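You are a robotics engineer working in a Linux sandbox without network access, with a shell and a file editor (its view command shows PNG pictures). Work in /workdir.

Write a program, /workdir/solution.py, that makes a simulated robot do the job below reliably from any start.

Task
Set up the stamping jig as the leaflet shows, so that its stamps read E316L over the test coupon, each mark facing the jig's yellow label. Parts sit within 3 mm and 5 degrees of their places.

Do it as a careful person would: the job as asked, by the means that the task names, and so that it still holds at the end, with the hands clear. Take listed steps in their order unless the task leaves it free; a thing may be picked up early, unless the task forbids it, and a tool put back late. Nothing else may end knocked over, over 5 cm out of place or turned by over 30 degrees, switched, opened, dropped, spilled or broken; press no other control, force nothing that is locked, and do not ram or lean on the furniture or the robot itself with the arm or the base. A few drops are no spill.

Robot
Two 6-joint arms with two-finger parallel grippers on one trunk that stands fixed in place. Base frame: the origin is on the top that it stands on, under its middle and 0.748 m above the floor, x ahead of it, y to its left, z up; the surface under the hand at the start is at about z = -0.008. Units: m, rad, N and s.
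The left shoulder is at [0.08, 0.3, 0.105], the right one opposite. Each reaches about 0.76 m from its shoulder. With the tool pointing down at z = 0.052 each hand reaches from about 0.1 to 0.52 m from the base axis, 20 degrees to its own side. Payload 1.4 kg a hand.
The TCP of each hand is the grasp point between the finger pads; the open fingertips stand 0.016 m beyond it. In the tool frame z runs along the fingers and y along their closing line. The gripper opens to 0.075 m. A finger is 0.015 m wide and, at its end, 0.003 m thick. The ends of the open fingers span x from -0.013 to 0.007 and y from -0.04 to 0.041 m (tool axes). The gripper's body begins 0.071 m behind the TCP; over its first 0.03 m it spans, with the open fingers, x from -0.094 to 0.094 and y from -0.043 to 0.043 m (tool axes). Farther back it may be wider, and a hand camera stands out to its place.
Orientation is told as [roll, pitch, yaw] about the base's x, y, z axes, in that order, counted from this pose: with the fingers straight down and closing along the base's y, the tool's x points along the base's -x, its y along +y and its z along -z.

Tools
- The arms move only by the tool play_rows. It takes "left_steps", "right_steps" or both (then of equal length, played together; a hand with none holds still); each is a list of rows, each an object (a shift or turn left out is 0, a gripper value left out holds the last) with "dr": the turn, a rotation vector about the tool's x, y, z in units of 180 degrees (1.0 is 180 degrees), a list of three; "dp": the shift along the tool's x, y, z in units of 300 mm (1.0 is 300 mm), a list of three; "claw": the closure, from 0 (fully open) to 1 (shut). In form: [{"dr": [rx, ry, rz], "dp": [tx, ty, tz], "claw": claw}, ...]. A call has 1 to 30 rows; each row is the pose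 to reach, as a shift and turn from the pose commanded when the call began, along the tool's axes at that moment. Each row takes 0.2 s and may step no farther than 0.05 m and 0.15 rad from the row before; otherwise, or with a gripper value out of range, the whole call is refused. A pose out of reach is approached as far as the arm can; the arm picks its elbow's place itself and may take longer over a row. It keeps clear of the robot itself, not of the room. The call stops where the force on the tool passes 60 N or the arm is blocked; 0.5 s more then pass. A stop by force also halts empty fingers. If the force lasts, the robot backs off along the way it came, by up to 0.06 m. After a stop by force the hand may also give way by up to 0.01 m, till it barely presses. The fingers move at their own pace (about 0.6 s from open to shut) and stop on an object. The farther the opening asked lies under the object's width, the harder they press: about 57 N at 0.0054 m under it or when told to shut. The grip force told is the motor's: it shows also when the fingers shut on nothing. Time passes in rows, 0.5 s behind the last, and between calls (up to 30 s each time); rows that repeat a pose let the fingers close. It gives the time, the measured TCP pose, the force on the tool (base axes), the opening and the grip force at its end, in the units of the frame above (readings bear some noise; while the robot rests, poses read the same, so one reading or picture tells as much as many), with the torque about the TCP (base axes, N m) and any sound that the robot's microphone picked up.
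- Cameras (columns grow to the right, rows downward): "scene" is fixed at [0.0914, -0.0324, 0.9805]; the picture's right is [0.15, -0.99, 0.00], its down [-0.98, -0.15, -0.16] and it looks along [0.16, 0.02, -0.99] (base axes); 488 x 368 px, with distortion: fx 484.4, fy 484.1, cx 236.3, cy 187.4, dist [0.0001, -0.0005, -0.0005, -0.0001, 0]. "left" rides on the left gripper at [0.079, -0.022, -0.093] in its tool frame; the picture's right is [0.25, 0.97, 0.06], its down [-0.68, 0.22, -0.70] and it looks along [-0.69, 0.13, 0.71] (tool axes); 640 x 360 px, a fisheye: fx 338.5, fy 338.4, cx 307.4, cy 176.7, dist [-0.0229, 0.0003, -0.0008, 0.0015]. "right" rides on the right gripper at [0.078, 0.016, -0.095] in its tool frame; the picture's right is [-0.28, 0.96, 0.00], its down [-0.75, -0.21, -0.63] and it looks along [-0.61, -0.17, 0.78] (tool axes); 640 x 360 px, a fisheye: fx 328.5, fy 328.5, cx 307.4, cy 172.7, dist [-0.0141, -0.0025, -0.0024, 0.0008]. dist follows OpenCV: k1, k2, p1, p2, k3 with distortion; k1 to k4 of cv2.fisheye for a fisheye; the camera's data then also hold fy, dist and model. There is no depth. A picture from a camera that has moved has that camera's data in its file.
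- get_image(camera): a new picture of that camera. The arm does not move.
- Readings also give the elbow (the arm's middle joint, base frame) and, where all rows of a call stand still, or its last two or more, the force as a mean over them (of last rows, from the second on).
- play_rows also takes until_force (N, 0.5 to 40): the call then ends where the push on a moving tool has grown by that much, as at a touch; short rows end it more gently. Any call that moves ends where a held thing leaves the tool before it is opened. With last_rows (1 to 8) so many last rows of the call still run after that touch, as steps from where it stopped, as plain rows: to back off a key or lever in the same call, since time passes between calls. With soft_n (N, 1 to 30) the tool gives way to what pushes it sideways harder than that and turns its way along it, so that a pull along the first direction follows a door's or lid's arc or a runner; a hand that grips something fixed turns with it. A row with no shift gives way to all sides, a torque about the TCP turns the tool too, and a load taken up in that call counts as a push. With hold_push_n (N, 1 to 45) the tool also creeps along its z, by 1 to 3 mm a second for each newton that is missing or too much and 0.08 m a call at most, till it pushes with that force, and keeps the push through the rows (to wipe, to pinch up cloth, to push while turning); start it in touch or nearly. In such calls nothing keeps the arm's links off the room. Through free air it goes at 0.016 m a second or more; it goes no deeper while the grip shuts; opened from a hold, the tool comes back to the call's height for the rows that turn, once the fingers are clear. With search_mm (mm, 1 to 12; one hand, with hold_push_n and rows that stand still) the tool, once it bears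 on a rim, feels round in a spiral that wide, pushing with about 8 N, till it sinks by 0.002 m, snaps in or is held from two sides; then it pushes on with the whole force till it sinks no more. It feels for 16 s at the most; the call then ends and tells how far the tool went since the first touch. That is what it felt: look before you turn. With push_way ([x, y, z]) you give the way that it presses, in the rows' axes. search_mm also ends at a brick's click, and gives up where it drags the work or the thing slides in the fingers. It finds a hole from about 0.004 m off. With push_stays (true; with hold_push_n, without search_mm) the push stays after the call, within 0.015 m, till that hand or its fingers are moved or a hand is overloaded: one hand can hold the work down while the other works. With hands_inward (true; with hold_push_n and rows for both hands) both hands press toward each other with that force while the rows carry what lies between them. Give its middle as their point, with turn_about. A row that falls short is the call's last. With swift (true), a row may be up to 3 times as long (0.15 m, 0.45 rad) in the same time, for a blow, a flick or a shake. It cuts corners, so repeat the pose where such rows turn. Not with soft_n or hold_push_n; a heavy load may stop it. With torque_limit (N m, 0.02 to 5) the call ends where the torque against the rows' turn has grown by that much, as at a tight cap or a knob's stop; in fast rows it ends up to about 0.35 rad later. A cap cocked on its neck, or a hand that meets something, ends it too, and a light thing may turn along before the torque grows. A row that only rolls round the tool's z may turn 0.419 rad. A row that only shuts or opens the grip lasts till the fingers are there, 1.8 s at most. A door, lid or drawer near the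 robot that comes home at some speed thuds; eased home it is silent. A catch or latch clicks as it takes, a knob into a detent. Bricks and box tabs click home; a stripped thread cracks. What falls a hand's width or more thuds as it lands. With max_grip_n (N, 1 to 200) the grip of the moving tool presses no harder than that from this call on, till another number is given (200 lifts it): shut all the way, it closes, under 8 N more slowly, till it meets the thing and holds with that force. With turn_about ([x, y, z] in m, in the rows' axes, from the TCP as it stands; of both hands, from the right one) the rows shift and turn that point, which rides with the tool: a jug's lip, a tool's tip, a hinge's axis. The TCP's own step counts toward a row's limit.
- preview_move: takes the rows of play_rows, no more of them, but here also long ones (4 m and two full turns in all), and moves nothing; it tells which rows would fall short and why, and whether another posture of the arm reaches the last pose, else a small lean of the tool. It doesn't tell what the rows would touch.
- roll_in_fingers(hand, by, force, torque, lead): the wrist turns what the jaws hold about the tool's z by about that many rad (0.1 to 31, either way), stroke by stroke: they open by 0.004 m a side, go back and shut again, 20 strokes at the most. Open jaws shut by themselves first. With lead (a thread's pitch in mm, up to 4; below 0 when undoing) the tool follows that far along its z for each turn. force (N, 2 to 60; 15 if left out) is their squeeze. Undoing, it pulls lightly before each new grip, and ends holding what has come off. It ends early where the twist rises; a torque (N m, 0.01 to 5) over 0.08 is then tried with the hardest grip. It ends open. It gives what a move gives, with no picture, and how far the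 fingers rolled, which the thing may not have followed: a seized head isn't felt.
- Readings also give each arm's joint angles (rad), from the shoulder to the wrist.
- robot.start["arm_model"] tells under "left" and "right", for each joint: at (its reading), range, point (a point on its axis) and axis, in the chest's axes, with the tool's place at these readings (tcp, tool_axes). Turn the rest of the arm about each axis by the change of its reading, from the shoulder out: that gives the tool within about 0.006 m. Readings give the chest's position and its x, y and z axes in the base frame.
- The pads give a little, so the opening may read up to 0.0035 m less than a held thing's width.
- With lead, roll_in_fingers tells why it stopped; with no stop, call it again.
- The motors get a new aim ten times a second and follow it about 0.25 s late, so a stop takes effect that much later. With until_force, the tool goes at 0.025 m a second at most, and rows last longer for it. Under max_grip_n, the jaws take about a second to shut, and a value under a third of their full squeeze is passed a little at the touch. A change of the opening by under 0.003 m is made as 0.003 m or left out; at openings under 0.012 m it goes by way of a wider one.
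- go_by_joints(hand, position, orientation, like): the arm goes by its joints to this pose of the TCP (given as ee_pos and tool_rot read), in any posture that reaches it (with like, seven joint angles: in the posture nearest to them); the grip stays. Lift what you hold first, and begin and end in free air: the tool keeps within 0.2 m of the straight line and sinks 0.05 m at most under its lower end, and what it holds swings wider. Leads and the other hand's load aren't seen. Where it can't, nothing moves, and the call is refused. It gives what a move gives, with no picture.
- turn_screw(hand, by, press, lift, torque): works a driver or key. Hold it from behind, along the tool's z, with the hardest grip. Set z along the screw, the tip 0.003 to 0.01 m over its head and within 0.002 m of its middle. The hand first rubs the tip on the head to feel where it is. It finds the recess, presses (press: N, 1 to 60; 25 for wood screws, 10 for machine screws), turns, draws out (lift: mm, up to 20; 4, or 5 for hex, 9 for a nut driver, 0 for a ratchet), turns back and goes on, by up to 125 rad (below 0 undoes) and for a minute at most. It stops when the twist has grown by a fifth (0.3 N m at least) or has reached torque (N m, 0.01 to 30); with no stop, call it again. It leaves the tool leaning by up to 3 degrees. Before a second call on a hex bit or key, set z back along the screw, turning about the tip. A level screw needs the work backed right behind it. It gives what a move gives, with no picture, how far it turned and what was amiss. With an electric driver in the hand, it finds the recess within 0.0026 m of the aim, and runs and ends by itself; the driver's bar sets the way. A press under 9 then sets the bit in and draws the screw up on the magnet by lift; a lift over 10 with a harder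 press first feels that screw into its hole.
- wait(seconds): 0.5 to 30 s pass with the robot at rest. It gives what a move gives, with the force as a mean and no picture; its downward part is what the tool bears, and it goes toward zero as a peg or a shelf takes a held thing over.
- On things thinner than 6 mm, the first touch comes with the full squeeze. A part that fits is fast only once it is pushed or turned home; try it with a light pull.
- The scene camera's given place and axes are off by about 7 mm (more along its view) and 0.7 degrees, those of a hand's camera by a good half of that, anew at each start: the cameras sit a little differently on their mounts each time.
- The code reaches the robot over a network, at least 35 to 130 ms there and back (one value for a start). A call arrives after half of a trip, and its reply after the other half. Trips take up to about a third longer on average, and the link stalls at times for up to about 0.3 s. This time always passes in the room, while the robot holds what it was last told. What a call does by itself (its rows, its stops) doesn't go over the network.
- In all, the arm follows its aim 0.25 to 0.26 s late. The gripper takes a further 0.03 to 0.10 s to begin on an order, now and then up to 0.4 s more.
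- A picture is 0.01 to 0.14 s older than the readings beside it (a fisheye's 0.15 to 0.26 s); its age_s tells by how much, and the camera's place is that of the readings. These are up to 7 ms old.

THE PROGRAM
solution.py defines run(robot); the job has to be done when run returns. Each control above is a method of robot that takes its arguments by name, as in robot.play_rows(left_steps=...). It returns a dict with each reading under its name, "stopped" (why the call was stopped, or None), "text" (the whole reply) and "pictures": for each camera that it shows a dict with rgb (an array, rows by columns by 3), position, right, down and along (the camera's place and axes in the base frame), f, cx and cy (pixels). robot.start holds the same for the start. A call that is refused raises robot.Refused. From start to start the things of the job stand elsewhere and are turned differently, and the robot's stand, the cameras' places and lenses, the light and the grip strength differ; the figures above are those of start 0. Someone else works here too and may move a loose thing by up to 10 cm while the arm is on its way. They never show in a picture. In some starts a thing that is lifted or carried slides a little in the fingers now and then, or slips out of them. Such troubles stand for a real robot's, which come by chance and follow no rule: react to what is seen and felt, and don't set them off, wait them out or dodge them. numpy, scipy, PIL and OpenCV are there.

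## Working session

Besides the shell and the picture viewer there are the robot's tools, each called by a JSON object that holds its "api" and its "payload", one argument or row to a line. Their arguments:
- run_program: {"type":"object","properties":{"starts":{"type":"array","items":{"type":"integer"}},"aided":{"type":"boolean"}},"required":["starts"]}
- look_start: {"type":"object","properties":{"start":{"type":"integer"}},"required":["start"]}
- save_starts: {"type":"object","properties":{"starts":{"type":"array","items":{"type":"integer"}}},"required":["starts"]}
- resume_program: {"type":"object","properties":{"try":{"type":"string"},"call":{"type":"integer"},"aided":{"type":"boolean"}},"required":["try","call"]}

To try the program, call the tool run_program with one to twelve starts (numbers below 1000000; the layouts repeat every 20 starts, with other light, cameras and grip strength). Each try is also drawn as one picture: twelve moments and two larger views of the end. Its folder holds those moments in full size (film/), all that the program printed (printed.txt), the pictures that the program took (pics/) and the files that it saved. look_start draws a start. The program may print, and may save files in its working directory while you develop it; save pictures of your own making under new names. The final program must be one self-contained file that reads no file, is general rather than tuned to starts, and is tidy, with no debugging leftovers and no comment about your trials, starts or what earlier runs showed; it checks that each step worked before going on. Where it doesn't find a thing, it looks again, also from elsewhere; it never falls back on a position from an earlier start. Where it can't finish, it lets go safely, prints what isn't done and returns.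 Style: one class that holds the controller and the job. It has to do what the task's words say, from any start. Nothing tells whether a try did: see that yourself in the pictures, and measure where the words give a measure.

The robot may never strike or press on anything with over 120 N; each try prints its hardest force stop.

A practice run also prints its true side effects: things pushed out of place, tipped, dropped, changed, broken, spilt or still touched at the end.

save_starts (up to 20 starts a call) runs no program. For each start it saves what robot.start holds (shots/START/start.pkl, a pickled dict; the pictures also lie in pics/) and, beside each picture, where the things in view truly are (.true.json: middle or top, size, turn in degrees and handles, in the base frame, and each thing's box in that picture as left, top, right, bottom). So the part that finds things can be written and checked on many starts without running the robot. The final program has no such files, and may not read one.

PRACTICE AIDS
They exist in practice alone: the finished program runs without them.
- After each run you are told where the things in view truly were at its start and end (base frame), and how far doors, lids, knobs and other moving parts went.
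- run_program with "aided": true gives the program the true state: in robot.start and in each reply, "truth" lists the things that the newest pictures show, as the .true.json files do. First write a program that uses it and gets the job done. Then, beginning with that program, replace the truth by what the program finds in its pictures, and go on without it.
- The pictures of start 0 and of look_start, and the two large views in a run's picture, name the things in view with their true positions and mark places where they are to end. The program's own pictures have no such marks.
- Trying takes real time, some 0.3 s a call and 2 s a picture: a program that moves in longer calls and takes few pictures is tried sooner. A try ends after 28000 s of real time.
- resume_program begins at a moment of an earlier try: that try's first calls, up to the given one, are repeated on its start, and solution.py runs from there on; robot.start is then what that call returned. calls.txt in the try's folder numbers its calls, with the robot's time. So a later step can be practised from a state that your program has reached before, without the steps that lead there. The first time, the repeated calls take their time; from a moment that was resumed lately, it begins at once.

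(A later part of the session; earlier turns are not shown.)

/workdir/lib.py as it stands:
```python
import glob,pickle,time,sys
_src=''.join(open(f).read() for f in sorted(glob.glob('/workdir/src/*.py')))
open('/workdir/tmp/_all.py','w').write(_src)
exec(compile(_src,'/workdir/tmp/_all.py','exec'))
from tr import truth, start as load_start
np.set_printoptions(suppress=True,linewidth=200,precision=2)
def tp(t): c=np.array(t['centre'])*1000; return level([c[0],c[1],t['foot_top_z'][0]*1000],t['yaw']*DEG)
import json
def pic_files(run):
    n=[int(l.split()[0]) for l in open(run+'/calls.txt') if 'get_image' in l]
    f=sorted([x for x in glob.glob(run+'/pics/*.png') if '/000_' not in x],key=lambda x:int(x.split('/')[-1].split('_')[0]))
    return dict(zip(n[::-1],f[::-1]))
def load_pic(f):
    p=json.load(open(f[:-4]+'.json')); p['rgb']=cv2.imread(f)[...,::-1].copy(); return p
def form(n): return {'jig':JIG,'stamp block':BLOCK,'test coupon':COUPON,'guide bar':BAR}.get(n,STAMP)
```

```bash
cd /workdir && sed -n 620,910p src/g_job.py
```

```text
            if abs(pose[2, 2]) > 0.25:
                starts = [(UP * roll * DEG, (6, 6, 6)) for roll in (0, 30, -30)]
            else:
                starts = [((0, 0, 0), (6, 6, 1)), ((0, pose[2, 2], 0), (6, 1.5, 1))]
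            fits += [self.fit_fallen(views, stamp, pose @ about(UP * 50, vector), (3, play))
                     for vector, play in starts]
        poses = np.array([fit.pose for fit in fits])
        core = np.array(grid((-3, 3), (-3, 3), (6, 14, 22, 30, 43, 51, 59, 67, 75)))
        steel, painted = colour_votes(views, screens, paint,
                                      np.array([apply(pose, core * self.scale) for pose in poses]))
        heads, shanks = painted[:, core[:, 2] > SHANK].mean(1), steel[:, core[:, 2] < SHANK].mean(1)
        for number, (fit, colours) in enumerate(zip(fits, two_tone(heads, shanks, poses))):
            resting = np.interp(self.clearances(stamp, fit.pose), (-3, 1, 10, 16), (0, 1, 1, 0.65))
            ahead, _, height = self.middle_of(stamp, fit.pose) - self.table * UP
            if number < caught:
                fit.colours = heads[number] ** 0.4 * (resting[1] > 0.6)   # its sides are in shade
            else:
                fit.colours = colours * resting.prod() * (ahead + height < FARTHEST)
        return max(fits, key=lambda fit: (fit.merit - 0.12) * fit.colours)

    def find_stamp(self, arm, place, stamp):
        """Looks for a fallen stamp around a place, and believes it when seen from close by."""
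        for _ in range(3):
            views = list(self.look_around(arm, place))
            for view, holder in grid(views, (self.jig, self.block)):
                if fit := self.track(view, holder, FOUND):
                    holder.pose = fit.pose
            fit = len(views) > 1 and self.recognise_stamp(views, stamp, place)
            if not fit or fit.merit * fit.colours < 0.07:
                break
            middle = self.middle_of(stamp, fit.pose)
            if norm((middle - place)[:2]) < 45:
                if fit.merit < TRACKED or fit.merit * fit.colours < 0.1:
                    break
                stamp.pose = fit.pose
                for socket in self.free_sockets(stamp):
                    offset = inv(self.seat_pose(socket)) @ fit.pose
                    if norm(offset[:3, 3]) < 7 and offset[2, 2] > 0.98:
                        stamp.socket, stamp.seat = socket, socket.seat
                return True
            place = middle
        return False

    def survey(self, arm, thing, swings=(-70, 0, 70)):
        """Looks at the jig or the block from several sides, which calibrates the arm."""
        for view in self.look_around(arm, self.top_of(thing), swings):
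            fit = self.recognise(view, thing)
            if not fit:
                continue
            thing.moves += not is_near(thing.pose, fit.pose, 30, 14)
            seen = sized(fit.seen, 1 / self.scale)
            self.sightings.append(Record(key=(thing.name, thing.moves), arm=arm, pose=fit.pose,
                                         angles=arm.angles - arm.slack, seen=seen,
                                         firmness=fit.firmness))
            self.table, self.scale = calibrate(self.arms, self.sightings, self.table, self.scale)
            view.camera = self.tool(arm) @ arm.mount
            thing.pose = view.camera @ sized(seen, self.scale)
            for stamp in self.family(thing)[1:]:
                self.read_stamp(view, stamp)

    def identify_stamps(self):
        """Names the stamps by their marks, of which each occurs once; False if in doubt."""
        scores = np.array([stamp.evidence.max(1) for stamp in self.stamps])
        marks = linear_sum_assignment(-scores)[1]
        signs = [list(MARKS)[mark] for mark in marks]
        if any(sign in TEXT and row[mark] <= max(0, 0.9 * row.max())
               for sign, mark, row in zip(signs, marks, scores)):
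            return False
        for stamp, mark, sign in zip(self.stamps, marks, signs):
            stamp.name, stamp.mark = f"stamp {sign}", mark
            stamp.goal = self.holes[TEXT.index(sign)] if sign in TEXT else None
        return True

    # ------------------------------------------------------------ planning

    def grasps(self, part):
        """Poses of the tool in the part's frame."""
        quarters, depths = (range(4), (9, 17, 25)) if part.form is STAMP else ((0, 2), (10,))
        ahead = 16 if part.form is COUPON else 0   # off the middle, so the camera sees both ends
        for quarter, depth, tilt in grid(quarters, depths, np.arange(-25, 26, 5) * DEG):
            height = max(part.size[2] * self.scale - depth, 9.5 + 6 * abs(math.sin(tilt)))
            yield (level(UP * height, quarter * QUARTER) @ DOWN
                   @ frame((ahead, 0, 0), turn([0, tilt, 0])) @ frame(-PAD))

    def width(self, part, grasp):
        """The part's width between the pads."""
        return part.size[2 if abs(grasp[2, 1]) > 0.7 else 1] * self.scale

    def bite(self, part, grasp):
        """How far the pads reach down a part's sides, which is how far it may slide in them."""
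        return np.clip(part.size[2] * self.scale - apply(grasp, PAD)[2], 8, 25)

    def cross_grasps(self, part):
        """Further poses of the tool, for a part that has fallen: along it, and from its sides."""
        if part.form is not STAMP:
            return [frame((along, 0, 0)) @ self.rolled(part, roll) @ grasp
                    for along, roll, grasp in grid((-40, 0, 40), (-QUARTER, 0, QUARTER),
                                                   self.grasps(part))]
        tilts = np.outer((-1, 1), (60, 75, 90, 105, 120)).ravel() * DEG
        return [level(UP * height * self.scale, quarter * QUARTER) @ DOWN
                @ frame(axes=turn([0, tilt, 0])) @ frame(-PAD - UP * (3 + 6 * abs(math.cos(tilt))))
                for quarter, height, tilt in grid(range(4), range(12, 69, 14), tilts)]

    def goal_quarters(self, part):
        """The quarter turns in which the part is right; none for a stamp that is unread."""
        if part.form is not STAMP:
            return [0, 2]
        return [-part.evidence[part.mark].argmax() % 4] if part.evidence.any() else []

    def touches(self, points, tool, opening, margin):
        faces = hand_solids(opening, margin) @ inv(tool)
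        return (faces[..., :3] @ points.T < -faces[..., 3:]).all(1).any()

    def free_opening(self, width, tool, points):
        """The widest useful opening at which the fingers are clear of other things."""
        return width + next((extra for extra in (26, 12)
                             if not self.touches(points, tool, width + extra, 2)), 4)

    def obstacles(self, part):
        return outline(self.surroundings([part]))

    def strain(self, arm, part, grasp, pose, points, short=0.0):
        """How awkward it is to hold the part at this pose and to lift it out; inf if it can't be.

        Only the very fingertips may meet a neighbour, when they are less than short above the pose.
        """
        tool, width, bite = pose @ grasp, self.width(part, grasp), self.bite(part, grasp)
        lean = norm(tool[:3, 2] + UP)
        if lean > 0.9 or apply(tool, HAND_TIPS[1:])[:, 2].min() < self.table + 10:
            return math.inf
        tight = self.touches(points, tool, width, 0.8)
        if tight and (bite > 10 or self.touches(points, tool, width, -2.5)
                      or self.touches(points, lifted(tool, short), width, 0.8)):
            return math.inf
        room = min(self.freedom(arm, lifted(tool, height)) for height in (0, 34))
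        mishaps = sum(is_near(tool, mishap, 20, 12) for mishap in arm.mishaps)
        if room < 0.05 or mishaps > 1:
            return math.inf
        foot = corners(-part.size / 2, part.size / 2)[::2] * [self.scale, self.scale, 0]
        pixels = project(arm.lens, apply(inv(grasp @ arm.mount), foot))
        return ((lean / 0.3) ** 2 + 0.15 / room + tight + (25 - bite) / 7 + 1.5 * mishaps
                + 6 / (self.free_opening(width, tool, points) - width)
                + (not in_picture(arm.lens, pixels, 15).all()))

    def holds(self, part, grasps, points):
        """The ways to take the part where it is."""
        holds = [Record(cost=self.strain(arm, part, grasp, self.pose(part), points),
                        arm=arm, grasp=grasp, socket=None) for grasp in grasps for arm in self.arms]
        return [hold for hold in holds if hold.cost < math.inf]

    def rests(self, part):
        """The free sockets and quarter turns in which a stamp can be left standing."""
        return [Record(cost=2 * (socket.holder is self.bar), socket=socket, quarter=quarter)
                for socket in self.free_sockets(part) for quarter in range(4) if part.form is STAMP]

    def cheapest(self, part, holds, stops, points):
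        """A list of the best move with one of the holds to one of the stops, if there is one."""
        moves = [Record(cost=hold.cost + stop.cost + self.strain(
            hold.arm, part, hold.grasp, self.seat_pose(stop.socket, stop.quarter), points, short=8),
            arm=hold.arm, grasp=hold.grasp, socket=stop.socket, quarter=stop.quarter)
            for hold in holds for stop in stops]
        return sorted((move for move in moves if move.cost < math.inf), key=lambda m: m.cost)[:1]

    def moves_to(self, part, stops, points):
        """For each arm and grasp, the best move to one of the stops."""
        return [move for arm in self.arms for grasp in self.grasps(part) for move in
                self.cheapest(part, [Record(cost=0, arm=arm, grasp=grasp)], stops, points)]

    def plan(self, part, to_rest=False):
        """The next move of a part toward its goal; of an unread stamp, to any rest.

        A stamp that no grasp takes to its goal goes there by way of rests.
        """
        points, quarters = self.obstacles(part), self.goal_quarters(part)
        if part.arm:   # a hold that is nearly the one that was planned counts as that one
            holds = [Record(cost=0, arm=part.arm, grasp=grasp)
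                     for grasp in (inv(part.held), *self.grasps(part))
                     if is_near(grasp, inv(part.held), 3.5, 4)]
        else:
            holds = self.holds(part, self.grasps(part), points)
        if to_rest or not quarters or not holds:
            return next(iter(self.cheapest(part, holds, self.rests(part), points)), None)
        stops = [Record(cost=0, socket=socket, quarter=quarter) for quarter in quarters
                 for socket in self.free_sockets(part) if socket is part.goal]
        for _ in range(3):
            for move in self.cheapest(part, holds, stops, points):
                return move
            onward = self.moves_to(part, stops, points)
            stops = [move for rest in self.rests(part)
                     for move in self.cheapest(part, onward, [rest], points)]
        return None

    def plan_rescue(self, part):
        """The best hold on a fallen part; if need be askew, which turns it as the fingers shut."""
        def is_astride(hold):
            tool = part.pose @ hold.grasp
            opening = self.free_opening(self.width(part, hold.grasp), tool, points)
            return not self.touches(outline(part.form) * self.scale, hold.grasp, opening, 1.5)

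        if part.arm or part.socket:
            return None
        points, upward = self.obstacles(part), part.pose[2, :3]
        lengthwise = np.eye(3)[part.size.argmax()]
        for skew in np.array([0 * upward, 20 * upward, 20 * lengthwise, 38 * upward]) * DEG:
            grasps = [about(apply(grasp, PAD), side * skew) @ grasp
                      for grasp in self.cross_grasps(part) for side in (-1, 1)]
            if holds := list(filter(is_astride, self.holds(part, grasps, points))):
                return min(holds, key=lambda hold: hold.cost + drawback(part, hold.grasp))
        return None

    def meetings(self, giver, taker, grasp, cost):
        """The places at which the other hand can take a held stamp with this grasp."""
        held = inv(giver.load.held)
        parts = apply(held, hand_corners(AJAR))
        points = np.linspace(parts[:, :, None], parts[:, None], 7).reshape(-1, 3)
        down, across = (held + grasp)[:3, 2], (held - grasp)[:3, 2] * taker.points[0, 1]
        if norm(down) < 0.7 or self.touches(points, grasp, AJAR, 8):
            return
        down, across = down / norm(down), across / norm(across)
        pair = frame(axes=[np.cross(down, across), across, -down]) @ frame(-40 * UP)
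        sight = (grasp @ taker.mount)[:3, 3] - 40 * UP
        cost += 8 * max(0, 0.6 - norm(sight[:2]) / norm(sight))   # end-on, depth is hard to tell
        for ahead, lean, yaw in itertools.product((280, 350), (0, 25), range(-45, 46, 15)):
            pose = (level((ahead, 0, self.table + CEILING + 80), yaw * DEG)
                    @ frame(axes=turn([0, -lean * DEG, 0])) @ pair)
            room = min(self.freedom(arm, pose @ tool @ frame(-back * UP))
                       for arm, tool in ((giver, held), (taker, grasp)) for back in (0, 70))
            if room > 0.15 and self.keeps_back(pose @ held) and self.keeps_back(pose @ grasp):
                yield Record(merit=-cost - 0.5 / room, pose=pose, grasp=grasp)

    def plan_meeting(self, giver, taker):
        """How the other hand takes a stamp: by its head if it can then set it down, else across."""
        stamp = giver.load
        moves = self.moves_to(stamp, self.rests(stamp), self.obstacles(stamp))
        by_head = (meeting for move in moves if move.arm is taker
                   for meeting in self.meetings(giver, taker, move.grasp, move.cost / 2))
        across = (meeting for grasp in self.cross_grasps(stamp)
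                  for meeting in self.meetings(giver, taker, grasp, drawback(stamp, grasp)))
        return best_of(by_head) or best_of(across)

    def choose_move(self, part):
        """The best next move on which the arm keeps clear of the robot itself."""
        while move := self.plan(part) or self.plan_rescue(part):
            pose = self.seat_pose(move.socket, move.quarter) if part.arm else self.pose(part)
            move.tool = pose @ move.grasp
            if self.has_free_way(move.arm, move.tool):
                break
            move.arm.barred.append(move.tool)
        return move

    def turn_in_row(self, part):
        """Lowest for the part to see to next; stamps go in so that none hides the next hole."""
        if part.arm or not self.root(part).found:
            return -math.inf if part.arm else -200
        move = self.plan(part) or self.plan_rescue(part)
        if not move or move.socket is not part.goal:
            return -100 if move else math.inf
        tool = level((0, 0, 0), move.quarter * QUARTER) @ move.grasp
        return tool[0, 0] * part.goal.seat[0, 3]

    # ------------------------------------------------------------ handling

    def has_width(self, arm, part, grasp):
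        return abs(arm.opening + 1 - self.width(part, grasp)) < 3

    def load(self, arm, part, pose):
        """Notes that the fingers have shut on a part, which squares and centres it between them."""
        held = inv(self.tool(arm)) @ pose
        side = max(np.vstack([held[:3, :3].T, -held[:3, :3].T]), key=lambda normal: normal[1])
        axis = np.cross(side, [0, 1, 0])
        held = about(PAD, axis / np.sinc(math.asin(norm(axis)) / math.pi)) @ held
        held[1, 3] = 0
        arm.load, part.arm, part.held, part.found = part, arm, held, True

    def unload(self, arm):
        arm.load.arm = arm.load = None
        arm.droop = np.zeros(6)

    def let_go(self, arm, back=0):
        """Opens the fingers, draws them back by so much, and lifts them clear."""
        part, tool = arm.load, self.tool(arm)
        opening = self.free_opening(self.width(part, inv(part.held)), tool, self.obstacles(part))
        self.unload(arm)
        self.grip(arm, max(opening, arm.opening + 4))
        path = self.line(arm, tool, tool @ frame(-back * UP)) if back else [arm.angles]
        self.follow(arm, path[:-1] + self.climb(arm, path[-1], 45), pace=0.05)
        self.grip(arm, WIDE_OPEN)

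    def straddle(self, arm, part, grasp):
        """Brings the fingers down beside a part; closer beside it if they land on something."""
        tool = self.pose(part) @ grasp
```

```bash
cd /workdir && cat lg.sh ev.sh pv.py; cat devwrap.py; ./lg.sh 026_start54 76 360 | cut -c1-200 | head -300
```

```text
#!/bin/sh
# lg.sh run from to [pattern]
awk -v a=$2 -v b=$3 '$1>=a && $1<=b' /workdir/runs/$1/log.txt | grep "${4:-.}" | sed 's/  */ /g; s/\[ /[/g; s/ \]/]/g; s/-0\. /0 /g; s/0\. /0 /g; s/test //; s/guide //; s/stamp //' | cut -c1-150
#!/bin/sh
# ev.sh run [from to]: events only, on few lines
/workdir/lg.sh $1 ${2:-0} ${3:-99999} '!!\|BLOCK\|PICK\|PUT\|HAND_\|LOCATE\|INSPECT\|Error' | grep -v '!!see' | sed 's/!!PRINT Trying again: the/!/; s/LOWER BLOCKED.*/blk/; s/stopped in //; s/; the commanded.*//; s/ has slipped out of the fingers//; s/!!STOP play_rows/STOP/' | cut -c1-110 | tr '\n' '|' | cut -c1-${4:-2600}; echo
"""pv.py cols width run:call ... : raw pictures (the last picture at or before the call)"""
from lib import *
cols,w=int(sys.argv[1]),int(sys.argv[2]); ims=[]; run=None
for a in sys.argv[3:]:
    if ':' in a: run,a=a.split(':'); P=pic_files(glob.glob('runs/'+run)[0])
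    n=max(k for k in P if k<=int(a)); im=cv2.resize(cv2.imread(P[n]),(w,w*9//16),interpolation=cv2.INTER_AREA); cv2.putText(im,f'{run[-7:]}:{n}',(3,14),0,.5,(0,0,255)); ims.append(im)
while len(ims)%cols: ims.append(ims[0]*0)
cv2.imwrite('tmp/a.png',np.vstack([np.hstack(ims[i:i+cols]) for i in range(0,len(ims),cols)]))


# ======== practice logging (not part of the final program)
import pickle as _pk, time as _tm, traceback as _tb, builtins as _b
np.set_printoptions(suppress=True, linewidth=220, precision=1)
MAXCALLS=1000
class _Dev(StampingJigJob):
    def __init__(s, robot):
        s.f=open('log.txt','w'); s.n=0; s.depth=0; s.fits=[]; s.nv=None; s.t0=_tm.process_time(); s.truth={}; s.scores=[]; s.quiet=False; s.states={}; s.plays=[]
        outer=s
        class P:
            start=robot.start; Refused=robot.Refused
            def __getattr__(p,k):
                def call(**kw):
                    if outer.n>=MAXCALLS: raise SystemExit('call cap')
                    try: r=_hook(outer,robot,k,kw)
                    except robot.Refused as e: outer.log('!!REFUSED',k,e); raise
                    outer.n+=1
                    if r.get('stopped') or 'as far as' in r['text']: outer.log('!!STOP',k,(r['stopped'] or r['text'][r['text'].find('as far as'):].split('\n')[0]).replace('\n',' | ')[:200])
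                    for l in r['text'].split('\n'):
                        if 'sound' in l or 'heard' in l: outer.log('!!SOUND',l)
                    for t in r.get('truth') or []: outer.truth[t['name']]=t
                    if 'clock' in r: outer.last=r
                    return r
                return call
        super().__init__(P())
    def log(s,*a): _b.print(f'{s.n:4d}'+' '*(1+s.depth),*a,file=s.f,flush=True)
    def take_picture(s,c):
        p=super().take_picture(c); s.nv=f'{s.n:03d}_{c}'; p['id']=s.nv; return p
    def take_view(s,arm):
        v=super().take_view(arm); s.states[s.n]=dict(camera=v.camera,screens=v.screens,hand=v.hand,table=s.table,scale=s.scale,truth=dict(s.truth),
            things=[(t.name,s.root(t).found,s.pose(t) if s.root(t).pose is not None else None,t.socket and t.socket.name,t.seat,t.mark) for t in s.things]); return v
    def fit(s,view,things,pose,prior,least=TRACKED,**k):
        f=super().fit(view,things,pose,prior,-9,**k)
        s.scores.append(round(float(f.score),2) if f else None)
        if f: s.fits.append((view.picture['id'],things[0].name,[(t.name,s.pose_in(things[0],t)) for t in things],s.scale,f.seen,f.score,inv(view.camera)@pose,s.screens(view,things).astype('f4'),view.camera))
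        if k.get('tries')==6: s.log('other hand',f and (round(float(f.score),2),s.d(pose,f.pose),np.percentile(top_face(view,f.seen,s.scale)[7:-7,7:-7].mean(2),(5,90))))
        return f if f and f.score>least else None
    def d(s,a,b):
        e=untwist(inv(a)@b); return np.r_[e[:3],e[3:]/DEG]
    def see_loose(s,view,thing,*a,**k):
        b=thing.pose; s.scores=[]; s.quiet=True
        try: super().see_loose(view,thing,*a,**k)
        finally: s.quiet=False; s.log('see' if thing.found else '!!see',thing.name,s.scores[0],s.scores[1:] and max(x or 0 for x in s.scores[1:]) or '',s.d(b,thing.pose))
    def see_seated(s,view,thing,maybe_high=False):
        s.scores=[]; r=super().see_seated(view,thing,maybe_high)
        if 'from' not in thing.name: s.log('seat' if r else '?seat',thing.name,*s.scores,s.d(thing.socket.seat,thing.seat),'CHECK' if maybe_high else '')
        return r
    def see_load(s,view,arm,**k):
        p=arm.load; b=p.held; s.scores=[]; r=super().see_load(view,arm,**k); s.log('load' if r else '?load',s.scores,s.d(np.eye(4),p.held@inv(b)),'foot',(p.held-b)[:3,3],'open',round(arm.opening,1)); return r
    def recognise(s,view,thing,**k):
        if s.quiet: return super().recognise(view,thing,**k)
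        s.scores=[]; f=super().recognise(view,thing,**k); s.log('recognise',thing.name,s.scores,f and s.d(np.eye(4),f.pose)); return f
    def settle(s,arm,goal,carried,tol):
        n=s.n; b=s.d(goal,s.tool(arm)@carried); r=super().settle(arm,goal,carried,tol); s.log('settle',r,s.n-n,b,'->',s.d(goal,s.tool(arm)@carried),'droop',(arm.droop*1000).round(),(arm.friction*1000).round()); return r
    def insert(s,part,socket): s.sock=socket; return super().insert(part,socket)
    def lower(s,arm,h):
        if h==20: return super().lower(arm,h)
        p=arm.load; g=s.seat_pose(s.sock); b=s.d(g,s.pose(p)); super().lower(arm,h); e=s.d(g,s.pose(p))
        s.log('LOWER','in' if e[2]<.4*s.sock.depth else 'BLOCKED',p.name,b,'->',e,'F',s.last[arm.hand+'_contact_force'][2])
    def turn_in_row(s,st):
        s.quiet=True
        try: return super().turn_in_row(st)
        finally: s.quiet=False
    def fit_fallen(s,views,st,pose,dev):
        f=super().fit_fallen(views,st,pose,dev)
        if len(views)==1: s.log('fallen',dev[0],round(float(f.merit),2),s.d(pose,f.pose))
        return f
    cands=[]
    def recognise_stamp(s,views,st,place):
        f=super().recognise_stamp(views,st,place)
        f and s.log('RECOGNISED',st.name,place,round(float(f.colours),2),round(float(f.merit),2),apply(f.pose,UP*40*s.scale),f.pose[:3,2]*10,f.pose[2,1].round(2)); return f
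    def plan_rescue(s,st):
        m=super().plan_rescue(st); s.quiet or s.log('rescue',m and (m.arm.hand,round(float(m.cost),1),m.grasp[2])); return m
    def plan_meeting(s,*a):
        m=super().plan_meeting(*a); s.log('meeting',m and (round(float(m.merit),2),m.grasp[2],m.pose[:3,3])); return m
    def plan(s,part,**a):
        t=_tm.process_time(); m=super().plan(part,**a)
        if not s.quiet: s.log('plan',part.name,m and (m.arm.hand,round(float(m.cost),1),m.socket.name,int(m.quarter),'tilt',round(math.asin(m.grasp[2,0])/DEG),'k',round(yaw_of(m.grasp@DOWN)/QUARTER)),round(_tm.process_time()-t,1))
        return m
    def survey(s,arm,*a):
        r=super().survey(arm,*a); s.log('calib',round(s.table,1),round(s.scale,3),arm.offsets/DEG); return r
    def finish_log(s):
        for t in s.stamps:
            if t.mark is not None: e=t.evidence/max(t.evidence.max(),1e-9); s.log(t.name,t.socket and t.socket.name,(e[t.mark]*100).round(),round(np.delete(e,t.mark,0).max(),2))
        s.log('cpu',round(_tm.process_time()-s.t0)); _pk.dump(s.fits,open('fits.pkl','wb')); _pk.dump(s.states,open('states.pkl','wb'))
def _wrap(name):
    def m(s,*a,**k):
        s.log(name.upper(),*[x.name for x in a if hasattr(x,'name')]); s.depth+=1
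        try: return getattr(StampingJigJob,name)(s,*a,**k)
        finally: s.depth-=1
    if hasattr(StampingJigJob,name): setattr(_Dev,name,m)
for _n in('pick','put','locate','check_seat','put_back','find_stamp','hand_over','take_over','inspect'): _wrap(_n)
def _main(j): j.run()
def _hook(j,robot,k,kw): return getattr(robot,k)(**kw)
def run(robot):
    global print
    j=_Dev(robot)
    def print(*a): j.log('!!PRINT',*a)
    try: _main(j)
    except Exception as e: j.log(_tb.format_exc()); _b.print('CRASH',repr(e))
    finally: j.finish_log()
 76 PICK coupon
 79 see coupon 0.62 0.65 [0.8 1.5 0.5 0.1 -1.3 0.4]
 83 see coupon 0.54 0.56 [-0.6 -1.2 -0.2 0.8 0.2 -0.2]
 85 settle None 2 [-0.1 -1.7 -5.8 -1. 0.3 -0.1] -> [0.3 -0.3 0.2 0.1 0.5 -0.2] droop [0 2. -3. 0 0 -2.] [4. 7. 7. 5. 7. 6.]
 87 see coupon 0.45 [-0.9 0.2 1.4 0.3 -0.2 0.1]
 87 settle None 0 [0.3 0.6 -0.1 -0.6 -0.1 0.2] -> [0.3 0.6 -0.1 -0.6 -0.1 0.2] droop [0 3. -3. 1. -1. -2.] [4. 7. 7. 5. 7. 6.]
 90 other hand (0.43, array([-0.4, 0 , 0 , 0.3, 0.4, -0.]), array([40.3, 45.]))
 90 load [0.42, 0.43] [-0.2 0.1 -0.1 0.2 -0.3 0.] foot [-0.3 0 -0.1] open 29.0
 90 plan coupon ('left', 3.2, 'pocket', 0, 'tilt', -5, 'k', -2) 0.0
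 91 PUT coupon pocket
 95 see jig 0.38 0.38 [-0.7 -3.9 -1. 0 0.3 0.4]
 95 other hand (0.48, array([-0.2, 0.1, -0.4, 0.2, 0.1, 0.1]), array([23.7, 28.3]))
 95 load [0.47, 0.48] [-0.1 0 0.3 0.2 -0.1 -0.1] foot [-0.1 -0.1 0.3] open 29.0
 98 see jig 0.29 0.34 [-1.6 -2. 2.8 0 -0.4 0.1]
 98 other hand (0.44, array([1.6, 0.2, 3.1, 0.1, -1.8, 0.1]), array([26.7, 31.]))
 98 load [0.39, 0.44] [0.3 0 -0.7 0 -0.1 -0.3] foot [0.3 0.1 -0.8] open 29.0
 101 settle None 2 [1.3 0.5 2.4 0 -0.1 -0.2] -> [-0.1 0 0 -0.3 0.1 -0.] droop [-2. -8. -7. 3. -3. -1.] [4. 8. 7. 5. 7. 7.]
 102 see jig 0.32 [0.9 1.2 0.9 0.3 0 -0.1]
 102 other hand (0.54, array([0.8, 0.1, 0.7, 0.1, -0.4, 0.]), array([25. , 29.7]))
 102 load [0.52, 0.54] [0.3 0 -0.5 0 0.2 -0.] foot [0.4 0 -0.4] open 29.0
 104 settle None 2 [-0.6 -0.9 -0.5 -0.6 -0.1 0.1] -> [0 0 -0.5 -0.3 -0.3 0.1] droop [-2. -8. -7. 2. -3. -1.] [4. 8. 7. 5. 7. 7.]
 105 see jig 0.35 [-0.6 0.6 0 0.1 0 -0.1]
 105 other hand (0.54, array([0.2, 0.1, 0.3, 0.1, -0.2, 0.]), array([28.7, 33.3]))
 105 load [0.53, 0.54] [0.1 0 -0.2 0 0.1 -0.] foot [0.1 0 -0.2] open 29.0
 106 LOWER BLOCKED coupon [0.7 -0.5 12.6 -0.4 -0.4 0.2] -> [-0.3 -0.1 9.3 -0.1 0.3 0.2] F 3.5
 108 see jig 0.3 0.35 [1. -0.3 -0.8 -0.1 -0.2 0.3]
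 108 other hand (0.45, array([-0.1, 0.1, 0.2, 0.2, 0.8, -0.2]), array([27.7, 31.7]))
 108 load [0.43, 0.45] [0.2 -0.1 -0.1 0.1 -0.5 0.1] foot [0.1 -0.1 -0.2] open 29.0
 111 settle None 2 [-1.8 1.4 5.4 0.3 0.8 -0.2] -> [-0.2 0.4 -0.2 -0.2 -0.1 -0.1] droop [-1. -6. -8. 3. -2. 1.] [4. 8. 7. 5. 7. 7.]
 112 see jig 0.33 [-0.5 0.3 0.4 0.1 0.1 -0.2]
 112 other hand (0.52, array([-0.1, 0 , 0.1, 0 , 0.3, -0.]), array([28.7, 33.7]))
 112 load [0.52, 0.52] [0 0 -0.1 0 -0.2 -0.] foot [-0.1 0 -0.1] open 29.0
 113 LOWER BLOCKED coupon [0.7 0.1 12.4 -0.2 0 0.1] -> [0.2 0.3 7.7 -0.1 0.3 0.1] F 4.0
 115 see jig 0.3 0.34 [-0.3 -0.5 -0.3 -0.2 0.1 -0.1]
 115 other hand (0.46, array([0.1, 0.2, 1. , 0.2, 2. , -0.4]), array([30.4, 35.3]))
 115 load [0.37, 0.46] [0.6 -0.1 -0.5 0.2 -2. 0.4] foot [0.1 -0.2 -1.] open 29.0
 118 settle None 2 [1.1 1.1 0.2 0.2 -0.1 -0.] -> [-0.1 -0.2 0.1 -0.3 0.2 -0.] droop [-2. -7. -9. 1. -1. 1.] [4. 8. 7. 5. 7. 7.]
 119 see jig 0.31 [0.1 0.7 0.1 -0.1 0.1 -0.1]
 119 other hand (0.53, array([-0.6, -0.2, -0.8, -0.1, 0.7, 0.2]), array([25. , 30.3]))
 119 load [0.5, 0.53] [-0.1 0 0.4 0 -0.4 -0.3] foot [-0.2 0.1 0.3] open 29.0
 123 settle None 4 [-0.6 -1.1 -0.2 -0.2 0.5 0.3] -> [-0.1 -0.1 -0.2 0.1 0.3 0.] droop [-2. -7. -9. 1. -1. -0.] [4. 8. 7. 5. 7. 8.]
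 124 see jig 0.34 [0.1 0 0.2 0 0 -0.]
 124 other hand (0.51, array([-0.4, -0.1, -0.5, -0.1, 0.2, 0.]), array([22.7, 27.]))
 124 load [0.5, 0.51] [-0.1 0 0.2 -0.1 -0.1 -0.] foot [-0.2 0.1 0.2] open 29.0
 125 LOWER BLOCKED coupon [0.8 -0.5 12.3 0 0.4 0.1] -> [-0.3 0 10 0.2 0.9 0.1] F 5.3
 127 see jig 0.34 0.34 [0.6 -0.4 -0.8 -0.1 -0.2 0.1]
 127 other hand (0.47, array([0.7, 0.1, 1. , 0.1, -0.3, -0.3]), array([27. , 30.7]))
 127 load [0.43, 0.47] [0.3 0.1 -0.6 0 0 0.3] foot [0.3 0 -0.6] open 29.0
 129 settle None 1 [-1.1 1.5 3. 0.2 0.5 -0.2] -> [0 0.4 0.5 -0.3 0 0.1] droop [-1. -7. -7. 2. -1. -0.] [4. 8. 7. 5. 7. 8.]
 130 see jig 0.38 [-0.5 0 0.7 0.1 0.2 -0.1]
 130 other hand (0.53, array([-0.8, -0.1, -1. , -0.1, 0.8, 0.2]), array([27.7, 33.]))
 130 load [0.49, 0.53] [-0.1 -0.1 0.5 0 -0.5 -0.2] foot [-0.3 0 0.4] open 29.0
 131 settle None 1 [0.1 0.5 -0.6 -0.4 0.3 0.5] -> [0.1 0.2 -0.6 -0.4 0.3 0.] droop [-2. -7. -7. 2. -1. -1.] [4. 8. 7. 5. 7. 8.]
 132 see jig 0.33 [-0.1 0.2 -0.1 0 0.1 0.2]
 132 other hand (0.55, array([-0.4, -0.1, -0.5, -0.1, 0.3, -0.]), array([25.3, 30.3]))
 132 load [0.55, 0.55] [-0.1 0 0.3 0 -0.1 -0.] foot [-0.2 0.1 0.2] open 29.0
 133 LOWER BLOCKED coupon [-0.1 -0.7 12.2 -0.4 0.3 -0.1] -> [-1.5 0 10.1 -0.1 1. -0.1] F 4.2
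 135 see jig 0.4 0.4 [0.2 -0.1 -0.9 0 -0.1 0.]
 135 other hand (0.46, array([-0.1, 0 , 0 , 0.1, -0.1, -0.1]), array([21., 26.]))
 135 load [0.46, 0.46] [-0.1 0 -0.1 0 0.1 0.1] foot [-0.1 0 -0.] open 29.0
 138 settle None 2 [-0.4 0.5 0.9 0.1 0.3 -0.] -> [-0.1 0.4 -0.3 0 0.1 -0.] droop [-1. -7. -9. 5. -1. -1.] [4. 8. 7. 5. 7. 8.]
 139 see jig 0.34 [0.3 0.2 -0.7 -0.1 -0.1 -0.3]
 139 other hand (0.52, array([-0.3, -0.1, -0.3, -0.1, 0.2, 0.1]), array([23., 28.]))
 139 load [0.52, 0.52] [-0.1 0 0.1 0 -0.1 -0.1] foot [-0.1 0 0.1] open 29.0
 140 LOWER BLOCKED coupon [1.5 0.1 13.3 0.1 0.3 0.3] -> [0.2 0.6 4.3 0.1 0.3 0.3] F 4.1
 142 see jig 0.33 0.35 [-0.4 0 1.8 0.1 0.2 0.]
 142 other hand (0.55, array([-0.3, -0.1, -0.4, 0 , 0.1, -0.]), array([25.7, 31.]))
 142 load [0.54, 0.55] [-0.1 0 0.2 0 0 -0.] foot [-0.1 0.1 0.2] open 29.0
 151 settle None 8 [-0.4 1.1 0.6 0 0.2 -0.2] -> [0.4 -0.2 0.9 -0.4 0 -0.1] droop [0 -12. -11. 5. -1. -0.] [4. 8. 7. 5. 6. 7.]
 152 see jig 0.35 [-0.1 0.2 -0.1 0.1 0.1 0.1]
 152 other hand (0.53, array([-0.1, -0.1, -0.2, -0.1, 0.1, 0.]), array([24.3, 28.7]))
 152 load [0.53, 0.53] [0 0 0.1 0 0 -0.] foot [0 0 0.1] open 29.0
 153 LOWER BLOCKED coupon [-0.4 -0.3 13.8 -0.5 0 -0.2] -> [-2.3 0.5 10 -0.1 0.8 -0.2] F 2.4
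 155 see jig 0.37 0.37 [0.2 -0.2 0.3 0 -0.2 0.1]
 155 other hand (0.47, array([1.2, 0.2, 1.6, 0.1, -0.9, -0.3]), array([25.3, 30.3]))
 155 load [0.38, 0.47] [0.9 -0.1 -1.8 0.1 0.9 0.3] foot [1.1 -0.2 -1.6] open 29.0
 160 settle None 4 [-1.6 0.8 2.1 0.1 0.3 -0.] -> [-0.5 0.3 1.1 -0.1 -0.1 -0.] droop [0 -11. -9. 6. -1. -0.] [4. 9. 7. 5. 6. 7.]
 161 see jig 0.32 [-0.8 0.1 0.2 0 0.3 -0.1]
 161 other hand (0.54, array([-1.2, -0.2, -1.5, -0.1, 1. , 0.3]), array([24.7, 29.7]))
 161 load [0.46, 0.54] [-0.8 0 1.8 -0.1 -1. -0.3] foot [-1.1 0.1 1.5] open 29.0
 163 settle None 2 [-1. 0 -0.7 -0.2 0.7 0.3] -> [-0.1 0.1 -0.6 -0.1 0.5 -0.1] droop [0 -11. -9. 6. -1. -0.] [4. 9. 7. 5. 6. 7.]
 164 see jig 0.31 [0.5 0.5 0.7 0.3 -0.2 0.1]
 164 other hand (0.53, array([-0.2, -0.1, -0.2, -0.1, 0.1, 0.]), array([23.3, 28.]))
 164 load [0.52, 0.53] [-0.1 0 0.1 0 0 -0.] foot [-0.1 0 0.1] open 29.0
 165 LOWER BLOCKED coupon [-0.5 0.4 11.6 -0.4 0.7 -0.1] -> [-1.3 0.7 8. -0.1 1.3 -0.1] F 2.2
 167 see jig 0.35 0.34 [0.4 -0.7 -2.1 -0.3 -0.1 -0.]
 167 other hand (0.47, array([0.9, 0.2, 1.3, 0.1, -0.6, -0.3]), array([27.3, 32.]))
 167 load [0.39, 0.47] [0.7 -0.1 -1.5 0.1 0.6 0.3] foot [0.9 -0.2 -1.4] open 29.0
 175 settle None 7 [0.2 2.4 2. 0.2 0.5 -0.4] -> [-0.3 0.1 0.2 -0.7 0.6 0.1] droop [-2. -9. -9. 7. 0 -1.] [4. 9. 7. 6. 7. 8.]
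 176 see jig 0.34 [0.1 -0.5 0.7 -0.1 0.1 -0.]
 176 other hand (0.54, array([-1. , -0.2, -1.4, 0 , 1. , 0.2]), array([26.7, 31.]))
 176 load [0.48, 0.54] [-0.7 0.1 1.7 0 -1. -0.3] foot [-1. 0.2 1.4] open 29.0
 185 settle None 9 [-1.5 0.3 -1.8 -0.6 1.5 0.4] -> [0.4 -0.1 -0.6 -0.7 0.8 0.] droop [-1. -8. -10 6. 0 -2.] [4. 9. 7. 7. 7. 8.]
 186 see jig 0.33 [0.1 0.4 -0.1 0.1 -0.1 -0.1]
 186 other hand (0.52, array([1.4, 0.2, 1.9, 0 , -1.1, -0.3]), array([27.3, 32.7]))
 186 load [0.46, 0.52] [1.1 -0.1 -2.2 0 1.1 0.3] foot [1.4 -0.2 -1.9] open 29.0
 188 settle None 2 [1.9 -0.1 1.5 -0.8 -0.2 -0.2] -> [-0.4 0.3 -0.2 -0.9 0.2 -0.] droop [-2. -8. -10 7. 0 -2.] [4. 10 7. 6. 7. 8.]
 189 see jig 0.33 [0.4 -0.2 -0.1 0 -0.1 -0.1]
 189 other hand (0.54, array([-1.4, -0.2, -1.9, 0 , 1.1, 0.3]), array([25.4, 30.7]))
 189 load [0.46, 0.54] [-1.1 0.1 2.2 0 -1.1 -0.3] foot [-1.4 0.2 1.9] open 29.0
 195 settle None 6 [-2.2 0.2 -2. -0.8 1.3 0.4] -> [0.5 0.5 -0.5 -0.6 0.7 -0.1] droop [-1. -9. -9. 7. 1. -2.] [4. 10 7. 7. 7. 8.]
 196 see jig 0.34 [-0.6 0.5 0.8 0 0.2 0.]
 196 other hand (0.52, array([-0.2, 0 , -0.2, -0.1, 0 , -0.]), array([25.1, 29.9]))
 196 load [0.51, 0.52] [-0.1 0 0 -0.1 0 -0.] foot [-0.1 0 0.] open 29.0
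 197 LOWER in coupon [0.8 -1.5 11.6 -0.6 0.5 -0.1] -> [-0.1 0 2.2 -0.1 1. 0.] F 0.6
 198 other hand (0.56, array([-0.2, -0.2, -0.2, -0.1, -0.3, 0.1]), array([24. , 28.3]))
 198 load [0.55, 0.56] [-0.3 0.1 0.1 0 0.3 -0.1] foot [-0.2 0.2 0.2] open 29.0
 201 CHECK_SEAT coupon
 202 see jig 0.39 [0.7 0.3 -1.2 0.2 -0.2 0.]
 202 seat coupon 0.49 [1. 0.2 2.1 -0.9 -1. -0.1] CHECK
 202 plan bar ('left', 7.8, 'pins', 0, 'tilt', -5, 'k', 2) 0.0
 203 PICK bar
 207 see bar 0.5 0.52 [0.2 0.3 -0.3 -2.1 -0.2 0.1]
 210 see bar 0.31 0.34 [-0.4 -2.2 0.7 0 0.3 -0.2]
 211 settle None 1 [-0.8 -1. -5.4 0 0.4 -0.2] -> [-1.1 1.2 -2.6 -0.4 -0.1 -0.1] droop [-2. 0 2. -3. 1. -2.] [4. 10 8. 6. 7. 8.]
 213 see bar 0.32 [-0.8 1.1 0.4 0.3 0 0.1]
 213 settle None 0 [0.4 0.7 -1. -0.3 -0.1 0.2] -> [0.4 0.7 -1. -0.3 -0.1 0.2] droop [-2. 0 1. -2. 2. -1.] [4. 10 8. 6. 7. 8.]
 216 other hand (0.32, array([0.3, -0.2, 1.6, -0.4, 0 , -0.3]), array([15., 39.]))
 216 load [0.31, 0.32] [-0.2 0.2 -1.1 -0.2 0.1 0.3] foot [-0.2 0.3 -1.1] open 29.2
 216 plan bar ('left', 4.0, 'pins', 0, 'tilt', -5, 'k', 2) 0.0
 217 PUT bar pins
 221 see jig 0.38 0.41 [0.7 -0.7 -2.2 0 0.5 0.3]
 221 other hand (0.35, array([0.9, 0.2, 0.9, -0.1, -0.5, 0.1]), array([10.3, 32.7]))
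 221 load [0.34, 0.35] [0.3 -0.1 -0.5 0 0.4 -0.] foot [0.4 -0.1 -0.5] open 29.2
 223 see jig 0.26 0.36 [4.8 -1. 3.7 -0.2 0.3 -0.1]
 223 other hand (0.4, array([-1.8, -0.1, 0.1, -0.5, -0.7, 0.2]), array([13.3, 32.3]))
 223 load [0.4, 0.4] [0.4 -0.1 -0.4 -0.3 0 -0.] foot [0.4 0 -0.4] open 29.2
 228 settle None 4 [-3.5 -1.6 -2.7 -0.4 0.2 0.4] -> [-0.4 -0.1 -0.9 0.3 -0.1 0.] droop [-2. -30 -12. 12. -8. -3.] [4. 10 8. 7. 7. 8.]
 229 see jig 0.4 [3.9 0 -0.9 -0.2 -0.2 -0.]
 229 other hand (0.42, array([-2.3, 0 , -0.2, 0 , -0.6, 0.2]), array([13., 30.]))
 229 load [0.39, 0.42] [0.3 -0.2 -0.6 -0.2 -0.1 0.1] foot [0.3 -0.2 -0.6] open 29.2
 232 settle None 3 [-3.7 -0.1 0.6 0.3 0.2 0.] -> [0.3 -0.2 0.7 0.5 -0.7 -0.] droop [-1. -30 -12. 12. -8. -3.] [4. 10 8. 6. 7. 8.]
 233 see jig 0.39 [0.8 0.1 0.1 0 0 0.]
 233 other hand (0.42, array([0.1, 0 , 0.3, -0.1, 0.2, -0.1]), array([13.7, 31.7]))
 233 load [0.42, 0.42] [0.1 -0.1 -0.2 -0.1 -0.2 0.1] foot [0.1 0 -0.2] open 29.2
 234 LOWER BLOCKED bar [-0.4 -0.3 30.5 0.4 -0.6 -0.1] -> [0.7 1.6 25.6 1.8 0.9 -0.2] F 7.8
 236 see jig 0.39 0.41 [1. 0.3 -0.9 0 -0.3 -0.]
 236 other hand (0.39, array([0.2, -0.1, 0.1, -0.1, -1.1, -0.1]), array([14. , 31.3]))
 236 load [0.4, 0.39] [-0.2 0 -0.2 -0.1 0.9 0.1] foot [0.1 0 -0.2] open 29.2
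 239 settle None 2 [-0.8 -1.8 2.3 0.2 0.1 0.1] -> [-0.4 -0.1 0.3 0.6 -0.3 0.] droop [-1. -29. -14. 8. -8. -1.] [4. 11. 8. 6. 7. 8.]
 240 see jig 0.42 [-0.8 -0.2 0.3 0 0.3 -0.1]
 240 other hand (0.41, array([0.1, 0 , 0 , -0.1, -0.4, 0.1]), array([12.1, 28.]))
 240 load [0.4, 0.41] [0 0 0.1 0 0.3 -0.] foot [0 0 0.1] open 29.2
 241 LOWER BLOCKED bar [-0.5 0 29.6 0.6 -0.9 0.2] -> [-0.1 1.5 26.4 1.8 0.7 0.1] F 10.3
 243 see jig 0.41 0.32 [0.6 2.1 -2.9 0 -0.3 -0.1]
 243 other hand (0.38, array([0.2, 0 , 0.2, 0 , -0.9, -0.]), array([13. , 28.7]))
 243 load [0.38, 0.38] [-0.2 0 -0.1 0 0.7 0.1] foot [0 0 -0.1] open 29.2
 256 settle None 12 [-1.5 -0.9 2.5 0.1 0.2 0.1] -> [-0.2 -0.1 1.6 0.1 -0.2 -0.2] droop [0 -22. -13. 4. -14. -0.] [4. 14. 8. 6. 11. 8.]
 257 see jig 0.4 [-0.1 -1.3 3. 0 0.3 0.1]
 257 other hand (0.39, array([0.3, 0 , 0.1, 0 , -0.3, 0.1]), array([14.7, 31.]))
 257 load [0.4, 0.39] [0.1 -0.1 -0.2 0 0.1 -0.] foot [0.2 -0.1 -0.2] open 29.2
 262 settle None 5 [-0.3 1.3 -1.3 0.1 -0.6 -0.3] -> [-0.1 -0.1 -0.2 -0.2 -0.4 0.1] droop [1. -24. -13. 5. -13. -0.] [4. 15. 8. 6. 11. 8.]
 263 see jig 0.36 [-0.3 -0.4 0.6 0 0.1 0.1]
 263 other hand (0.37, array([0 , -0.1, -0.2, 0 , -0.2, 0.1]), array([11.4, 30.3]))
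 263 load [0.36, 0.37] [0 0 0.1 0 0 -0.] foot [0 0 0.1] open 29.2
 264 LOWER BLOCKED bar [-1.1 0 28.8 -0.3 -0.5 -0.] -> [-0.4 1.8 25. 1.1 1. -0.1] F 11.7
 266 see jig 0.3 0.31 [-0.3 0 -0.3 0 -0.2 0.2]
 266 other hand (0.4, array([0.2, 0 , 0.3, 0 , -1.3, -0.]), array([30 , 35.7]))
 266 load [0.39, 0.4] [-0.3 0 -0.3 0 1. 0.1] foot [0 0 -0.3] open 29.2
 268 settle None 1 [-0.3 -0.6 -0.4 -0.1 -0.2 -0.] -> [0.1 0.4 -0.3 0.2 -0.3 -0.1] droop [-1. -28. -17. 5. -12. 0.] [4. 15. 8. 6. 11. 8.]
 269 see jig 0.34 [0.1 -0.1 0.9 0 0.1 0.]
 269 other hand (0.4, array([0.3, 0 , 0.1, -0.1, -0.2, 0.]), array([30.3, 35.]))
 269 load [0.39, 0.4] [0.1 0 -0.1 -0.1 0.2 -0.] foot [0.2 0 -0.1] open 29.2
 270 LOWER BLOCKED bar [0.1 -0.2 28.5 0.1 -0.7 -0.] -> [0.3 1.5 25.3 1.3 0.7 -0.1] F 12.1
 272 see jig 0.3 0.34 [0.5 1.4 -1.3 0 -0.2 -0.4]
 272 other hand (0.4, array([0.3, -0.1, 0.2, 0 , -0.8, 0.1]), array([25.7, 31.3]))
 272 load [0.39, 0.4] [0 0 -0.2 0 0.7 -0.] foot [0.2 0 -0.2] open 29.2
 279 settle None 6 [-1.2 0 0.7 0.2 0 0.3] -> [0 0.5 0.5 0.2 -0.2 -0.1] droop [0 -30 -16. 1. -9. 0.] [4. 15. 8. 5. 10 7.]
 280 see jig 0.42 [0.1 -1.8 1.4 0 -0.1 0.6]
 280 other hand (0.41, array([0 , 0 , -0.1, 0 , -0.1, 0.]), array([28.1, 32.7]))
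 280 load [0.41, 0.41] [-0.1 0 0 0 0.1 -0.] foot [0 0 0.] open 29.2
 282 settle None 2 [0 2.3 -0.9 0.2 -0.2 -0.6] -> [-0.2 -0.1 -0.3 -0.5 0 -0.1] droop [0 -30 -16. 2. -9. 0.] [4. 16. 8. 5. 10 7.]
 283 see jig 0.35 [-0.6 -0.2 -0.4 0 0.1 -0.3]
 283 other hand (0.41, array([0 , 0 , 0 , 0 , -0.1, 0.]), array([29. , 33.5]))
 283 load [0.41, 0.41] [0 0 0 0 0 -0.] foot [0 0 -0.] open 29.2
 284 LOWER BLOCKED bar [-1.6 0.1 29.8 -0.5 -0.2 0.3] -> [-1.8 0.9 25.3 0.4 1.3 0.3] F 11.6
 286 see jig 0.32 0.43 [-0.4 0.2 0.7 0 0.4 -0.2]
 286 other hand (0.38, array([0.1, -0.1, -0.2, -0.1, -1.6, 0.1]), array([30.1, 34.]))
 286 load [0.38, 0.38] [-0.3 0 -0.2 -0.1 1.1 0.1] foot [0 0 -0.2] open 29.2
 295 settle None 8 [0.5 -1.3 0.5 -0.3 -0.2 0.1] -> [-0.5 0.2 0.2 0.1 0 0.1] droop [0 -30 -16. -3. -8. 1.] [4. 16. 8. 5. 8. 7.]
 296 see jig 0.31 [0.5 -0.4 -0.6 0 -0.4 0.6]
 296 other hand (0.39, array([0.1, -0.1, -0.3, 0.2, -0.6, 0.2]), array([28.7, 33.]))
 296 load [0.37, 0.39] [0 0 0.1 0 0.3 -0.1] foot [0.1 0 0.1] open 29.2
 297 LOWER BLOCKED bar [0.3 0.7 30.4 0.2 0.1 -0.4] -> [-0.6 1.4 24.8 1. 1.6 -0.5] F 12.6
 299 see jig 0.33 0.25 [1.2 -0.1 1.3 -0.1 -0.1 -0.4]
 299 other hand (0.4, array([0.2, -0.1, 0.2, 0 , -1.8, 0.2]), array([29.3, 34.3]))
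 299 load [0.37, 0.4] [-0.3 0 -0.2 0 1.4 -0.1] foot [0.1 0 -0.3] open 29.2
 301 settle None 1 [0 -0.4 2.3 0.2 -0.3 0.1] -> [-0.3 0.4 0.1 0.3 -0.4 0.] droop [0 -30 -16. -8. -5. 0.] [4. 16. 8. 5. 8. 7.]
 302 see jig 0.23 [-1. 0.2 -2.5 0 0 -0.2]
 302 other hand (0.39, array([-0.1, 0 , -0.3, 0.1, -0.3, 0.1]), array([32.3, 37.]))
 302 load [0.38, 0.39] [-0.1 0.1 0.2 0 0.2 -0.1] foot [0 0 0.2] open 29.2
 304 settle None 2 [0.7 0.2 2.4 0.4 -0.6 0.3] -> [-0.4 -0.3 -0.4 0 -0.7 -0.1] droop [1. -30 -16. -8. -5. 1.] [4. 15. 8. 5. 8. 7.]
 305 see jig 0.35 [-1.1 1. -2.1 0 -0.1 -0.]
 305 other hand (0.41, array([-2.3, -0.1, -0.5, 0.1, -0.8, 0.2]), array([29.3, 34.]))
 305 load [0.38, 0.41] [0 0 0.1 0.1 0.1 -0.] foot [0 0 0.1] open 29.2
 321 settle None 16 [0.8 -1.3 1.6 0.1 -0.8 -0.] -> [-0.5 0 0.9 0.5 -0.4 0.1] droop [0 -28. -16. 0 -7. 0.] [4. 16. 8. 8. 9. 7.]
 322 see jig 0.35 [-0.1 -0.4 -0.5 0 0.1 -0.]
 322 other hand (0.39, array([0 , 0 , 0 , 0 , 0.1, -0.]), array([28.3, 32.3]))
 322 load [0.38, 0.39] [0 0 0 0 -0.1 0.] foot [0 0 -0.] open 29.2
 323 LOWER BLOCKED bar [-0.6 1.1 31.1 0.4 -0.5 0.1] -> [-1.5 1.8 28.6 1.5 1.6 0.1] F 11.1
 325 see jig 0.29 0.39 [4.5 -0.7 5.5 -0.3 -1.4 0.2]
 325 other hand (0.38, array([0.5, 0 , 0.5, -0.2, -1.7, -0.1]), array([27. , 31.3]))
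 325 load [0.35, 0.38] [-0.2 -0.1 -0.4 0 1.4 0.2] foot [0.1 -0.1 -0.5] open 29.2
 327 settle None 1 [1.3 -0.6 -0.4 0 -0.3 0.1] -> [0.4 -0.1 -0.3 0.1 -0.1 0.1] droop [0 -28. -21. -6. -7. -1.] [4. 16. 8. 9. 9. 7.]
 328 see jig 0.26 [-2.2 -0.7 1.5 0.3 1.3 -0.3]
 328 other hand (0.39, array([0 , -0.2, -0.2, -0.2, -0.3, 0.]), array([28.7, 33.5]))
 328 load [0.38, 0.39] [0 0.1 0.2 -0.2 0.1 0.1] foot [0 0.1 0.2] open 29.2
 333 settle None 5 [1. 0.8 -2. -0.4 -1.5 0.4] -> [-0.4 -0.3 0.1 -0.4 -0.3 0.1] droop [0 -28. -21. -6. -6. -2.] [4. 16. 8. 7. 9. 7.]
 334 see jig 0.19 0.27 [2.4 -1. 7.4 0.2 0.8 0.3]
 334 other hand (0.37, array([0 , 0 , 0 , 0 , -0.1, 0.1]), array([28.7, 33.3]))
 334 load [0.36, 0.37] [0 0 0 0 0.1 -0.] foot [0 0 -0.] open 29.2
 343 settle None 9 [-3.5 0.9 -7.4 -0.6 -1.2 -0.2] -> [0.2 -0.1 -0.5 -0.1 -0.7 -0.1] droop [-1. -28. -20 -10 -5. -1.] [4. 16. 8. 8. 8. 7.]
 344 see jig 0.37 [2.3 -1.1 0.8 -0.1 -0.6 0.]
 344 other hand (0.4, array([-2.2, -0.2, -0.5, 0.1, -0.7, 0.3]), array([28.7, 33.7]))
 344 load [0.36, 0.4] [0.1 0 -0.1 -0.1 0.1 -0.1] foot [0.1 0 -0.1] open 29.2
 347 settle None 3 [-1.3 0.8 -1.3 0 -0.1 -0.] -> [0.3 0 -0.2 -0.1 -0.2 -0.] droop [0 -28. -21. -10 -4. -1.] [4. 16. 8. 7. 8. 7.]
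 348 see jig 0.29 [2. -0.6 1.3 -0.1 -0.2 0.1]
 348 other hand (0.38, array([0 , 0 , 0 , 0 , 0.1, -0.]), array([28.3, 33.]))
 348 load [0.38, 0.38] [0 0 0 -0.1 -0.1 0.] foot [0 0 -0.] open 29.2
 349 LOWER BLOCKED bar [-1.4 -0.9 28.3 0 0.1 -0.1] -> [-1.6 -0.4 13.5 0.5 1. -0.2] F 5.6
 350 other hand (0.37, array([-0.1, 0 , -0.1, -0.1, -0.1, -0.1]), array([29.7, 35.]))
 350 load [0.37, 0.37] [-0.1 0 0.1 0 0.1 0.1] foot [0 0 0.1] open 29.2
 353 CHECK_SEAT bar
 354 !!see jig 0.13 0.19 [0 0 0 0 0 0.]
 354 !!PRINT Trying again: the jig is not where it was.
 354 LOCATE jig
 360 recognise jig [0.26, 0.09, 0.17, 0.25] None
```

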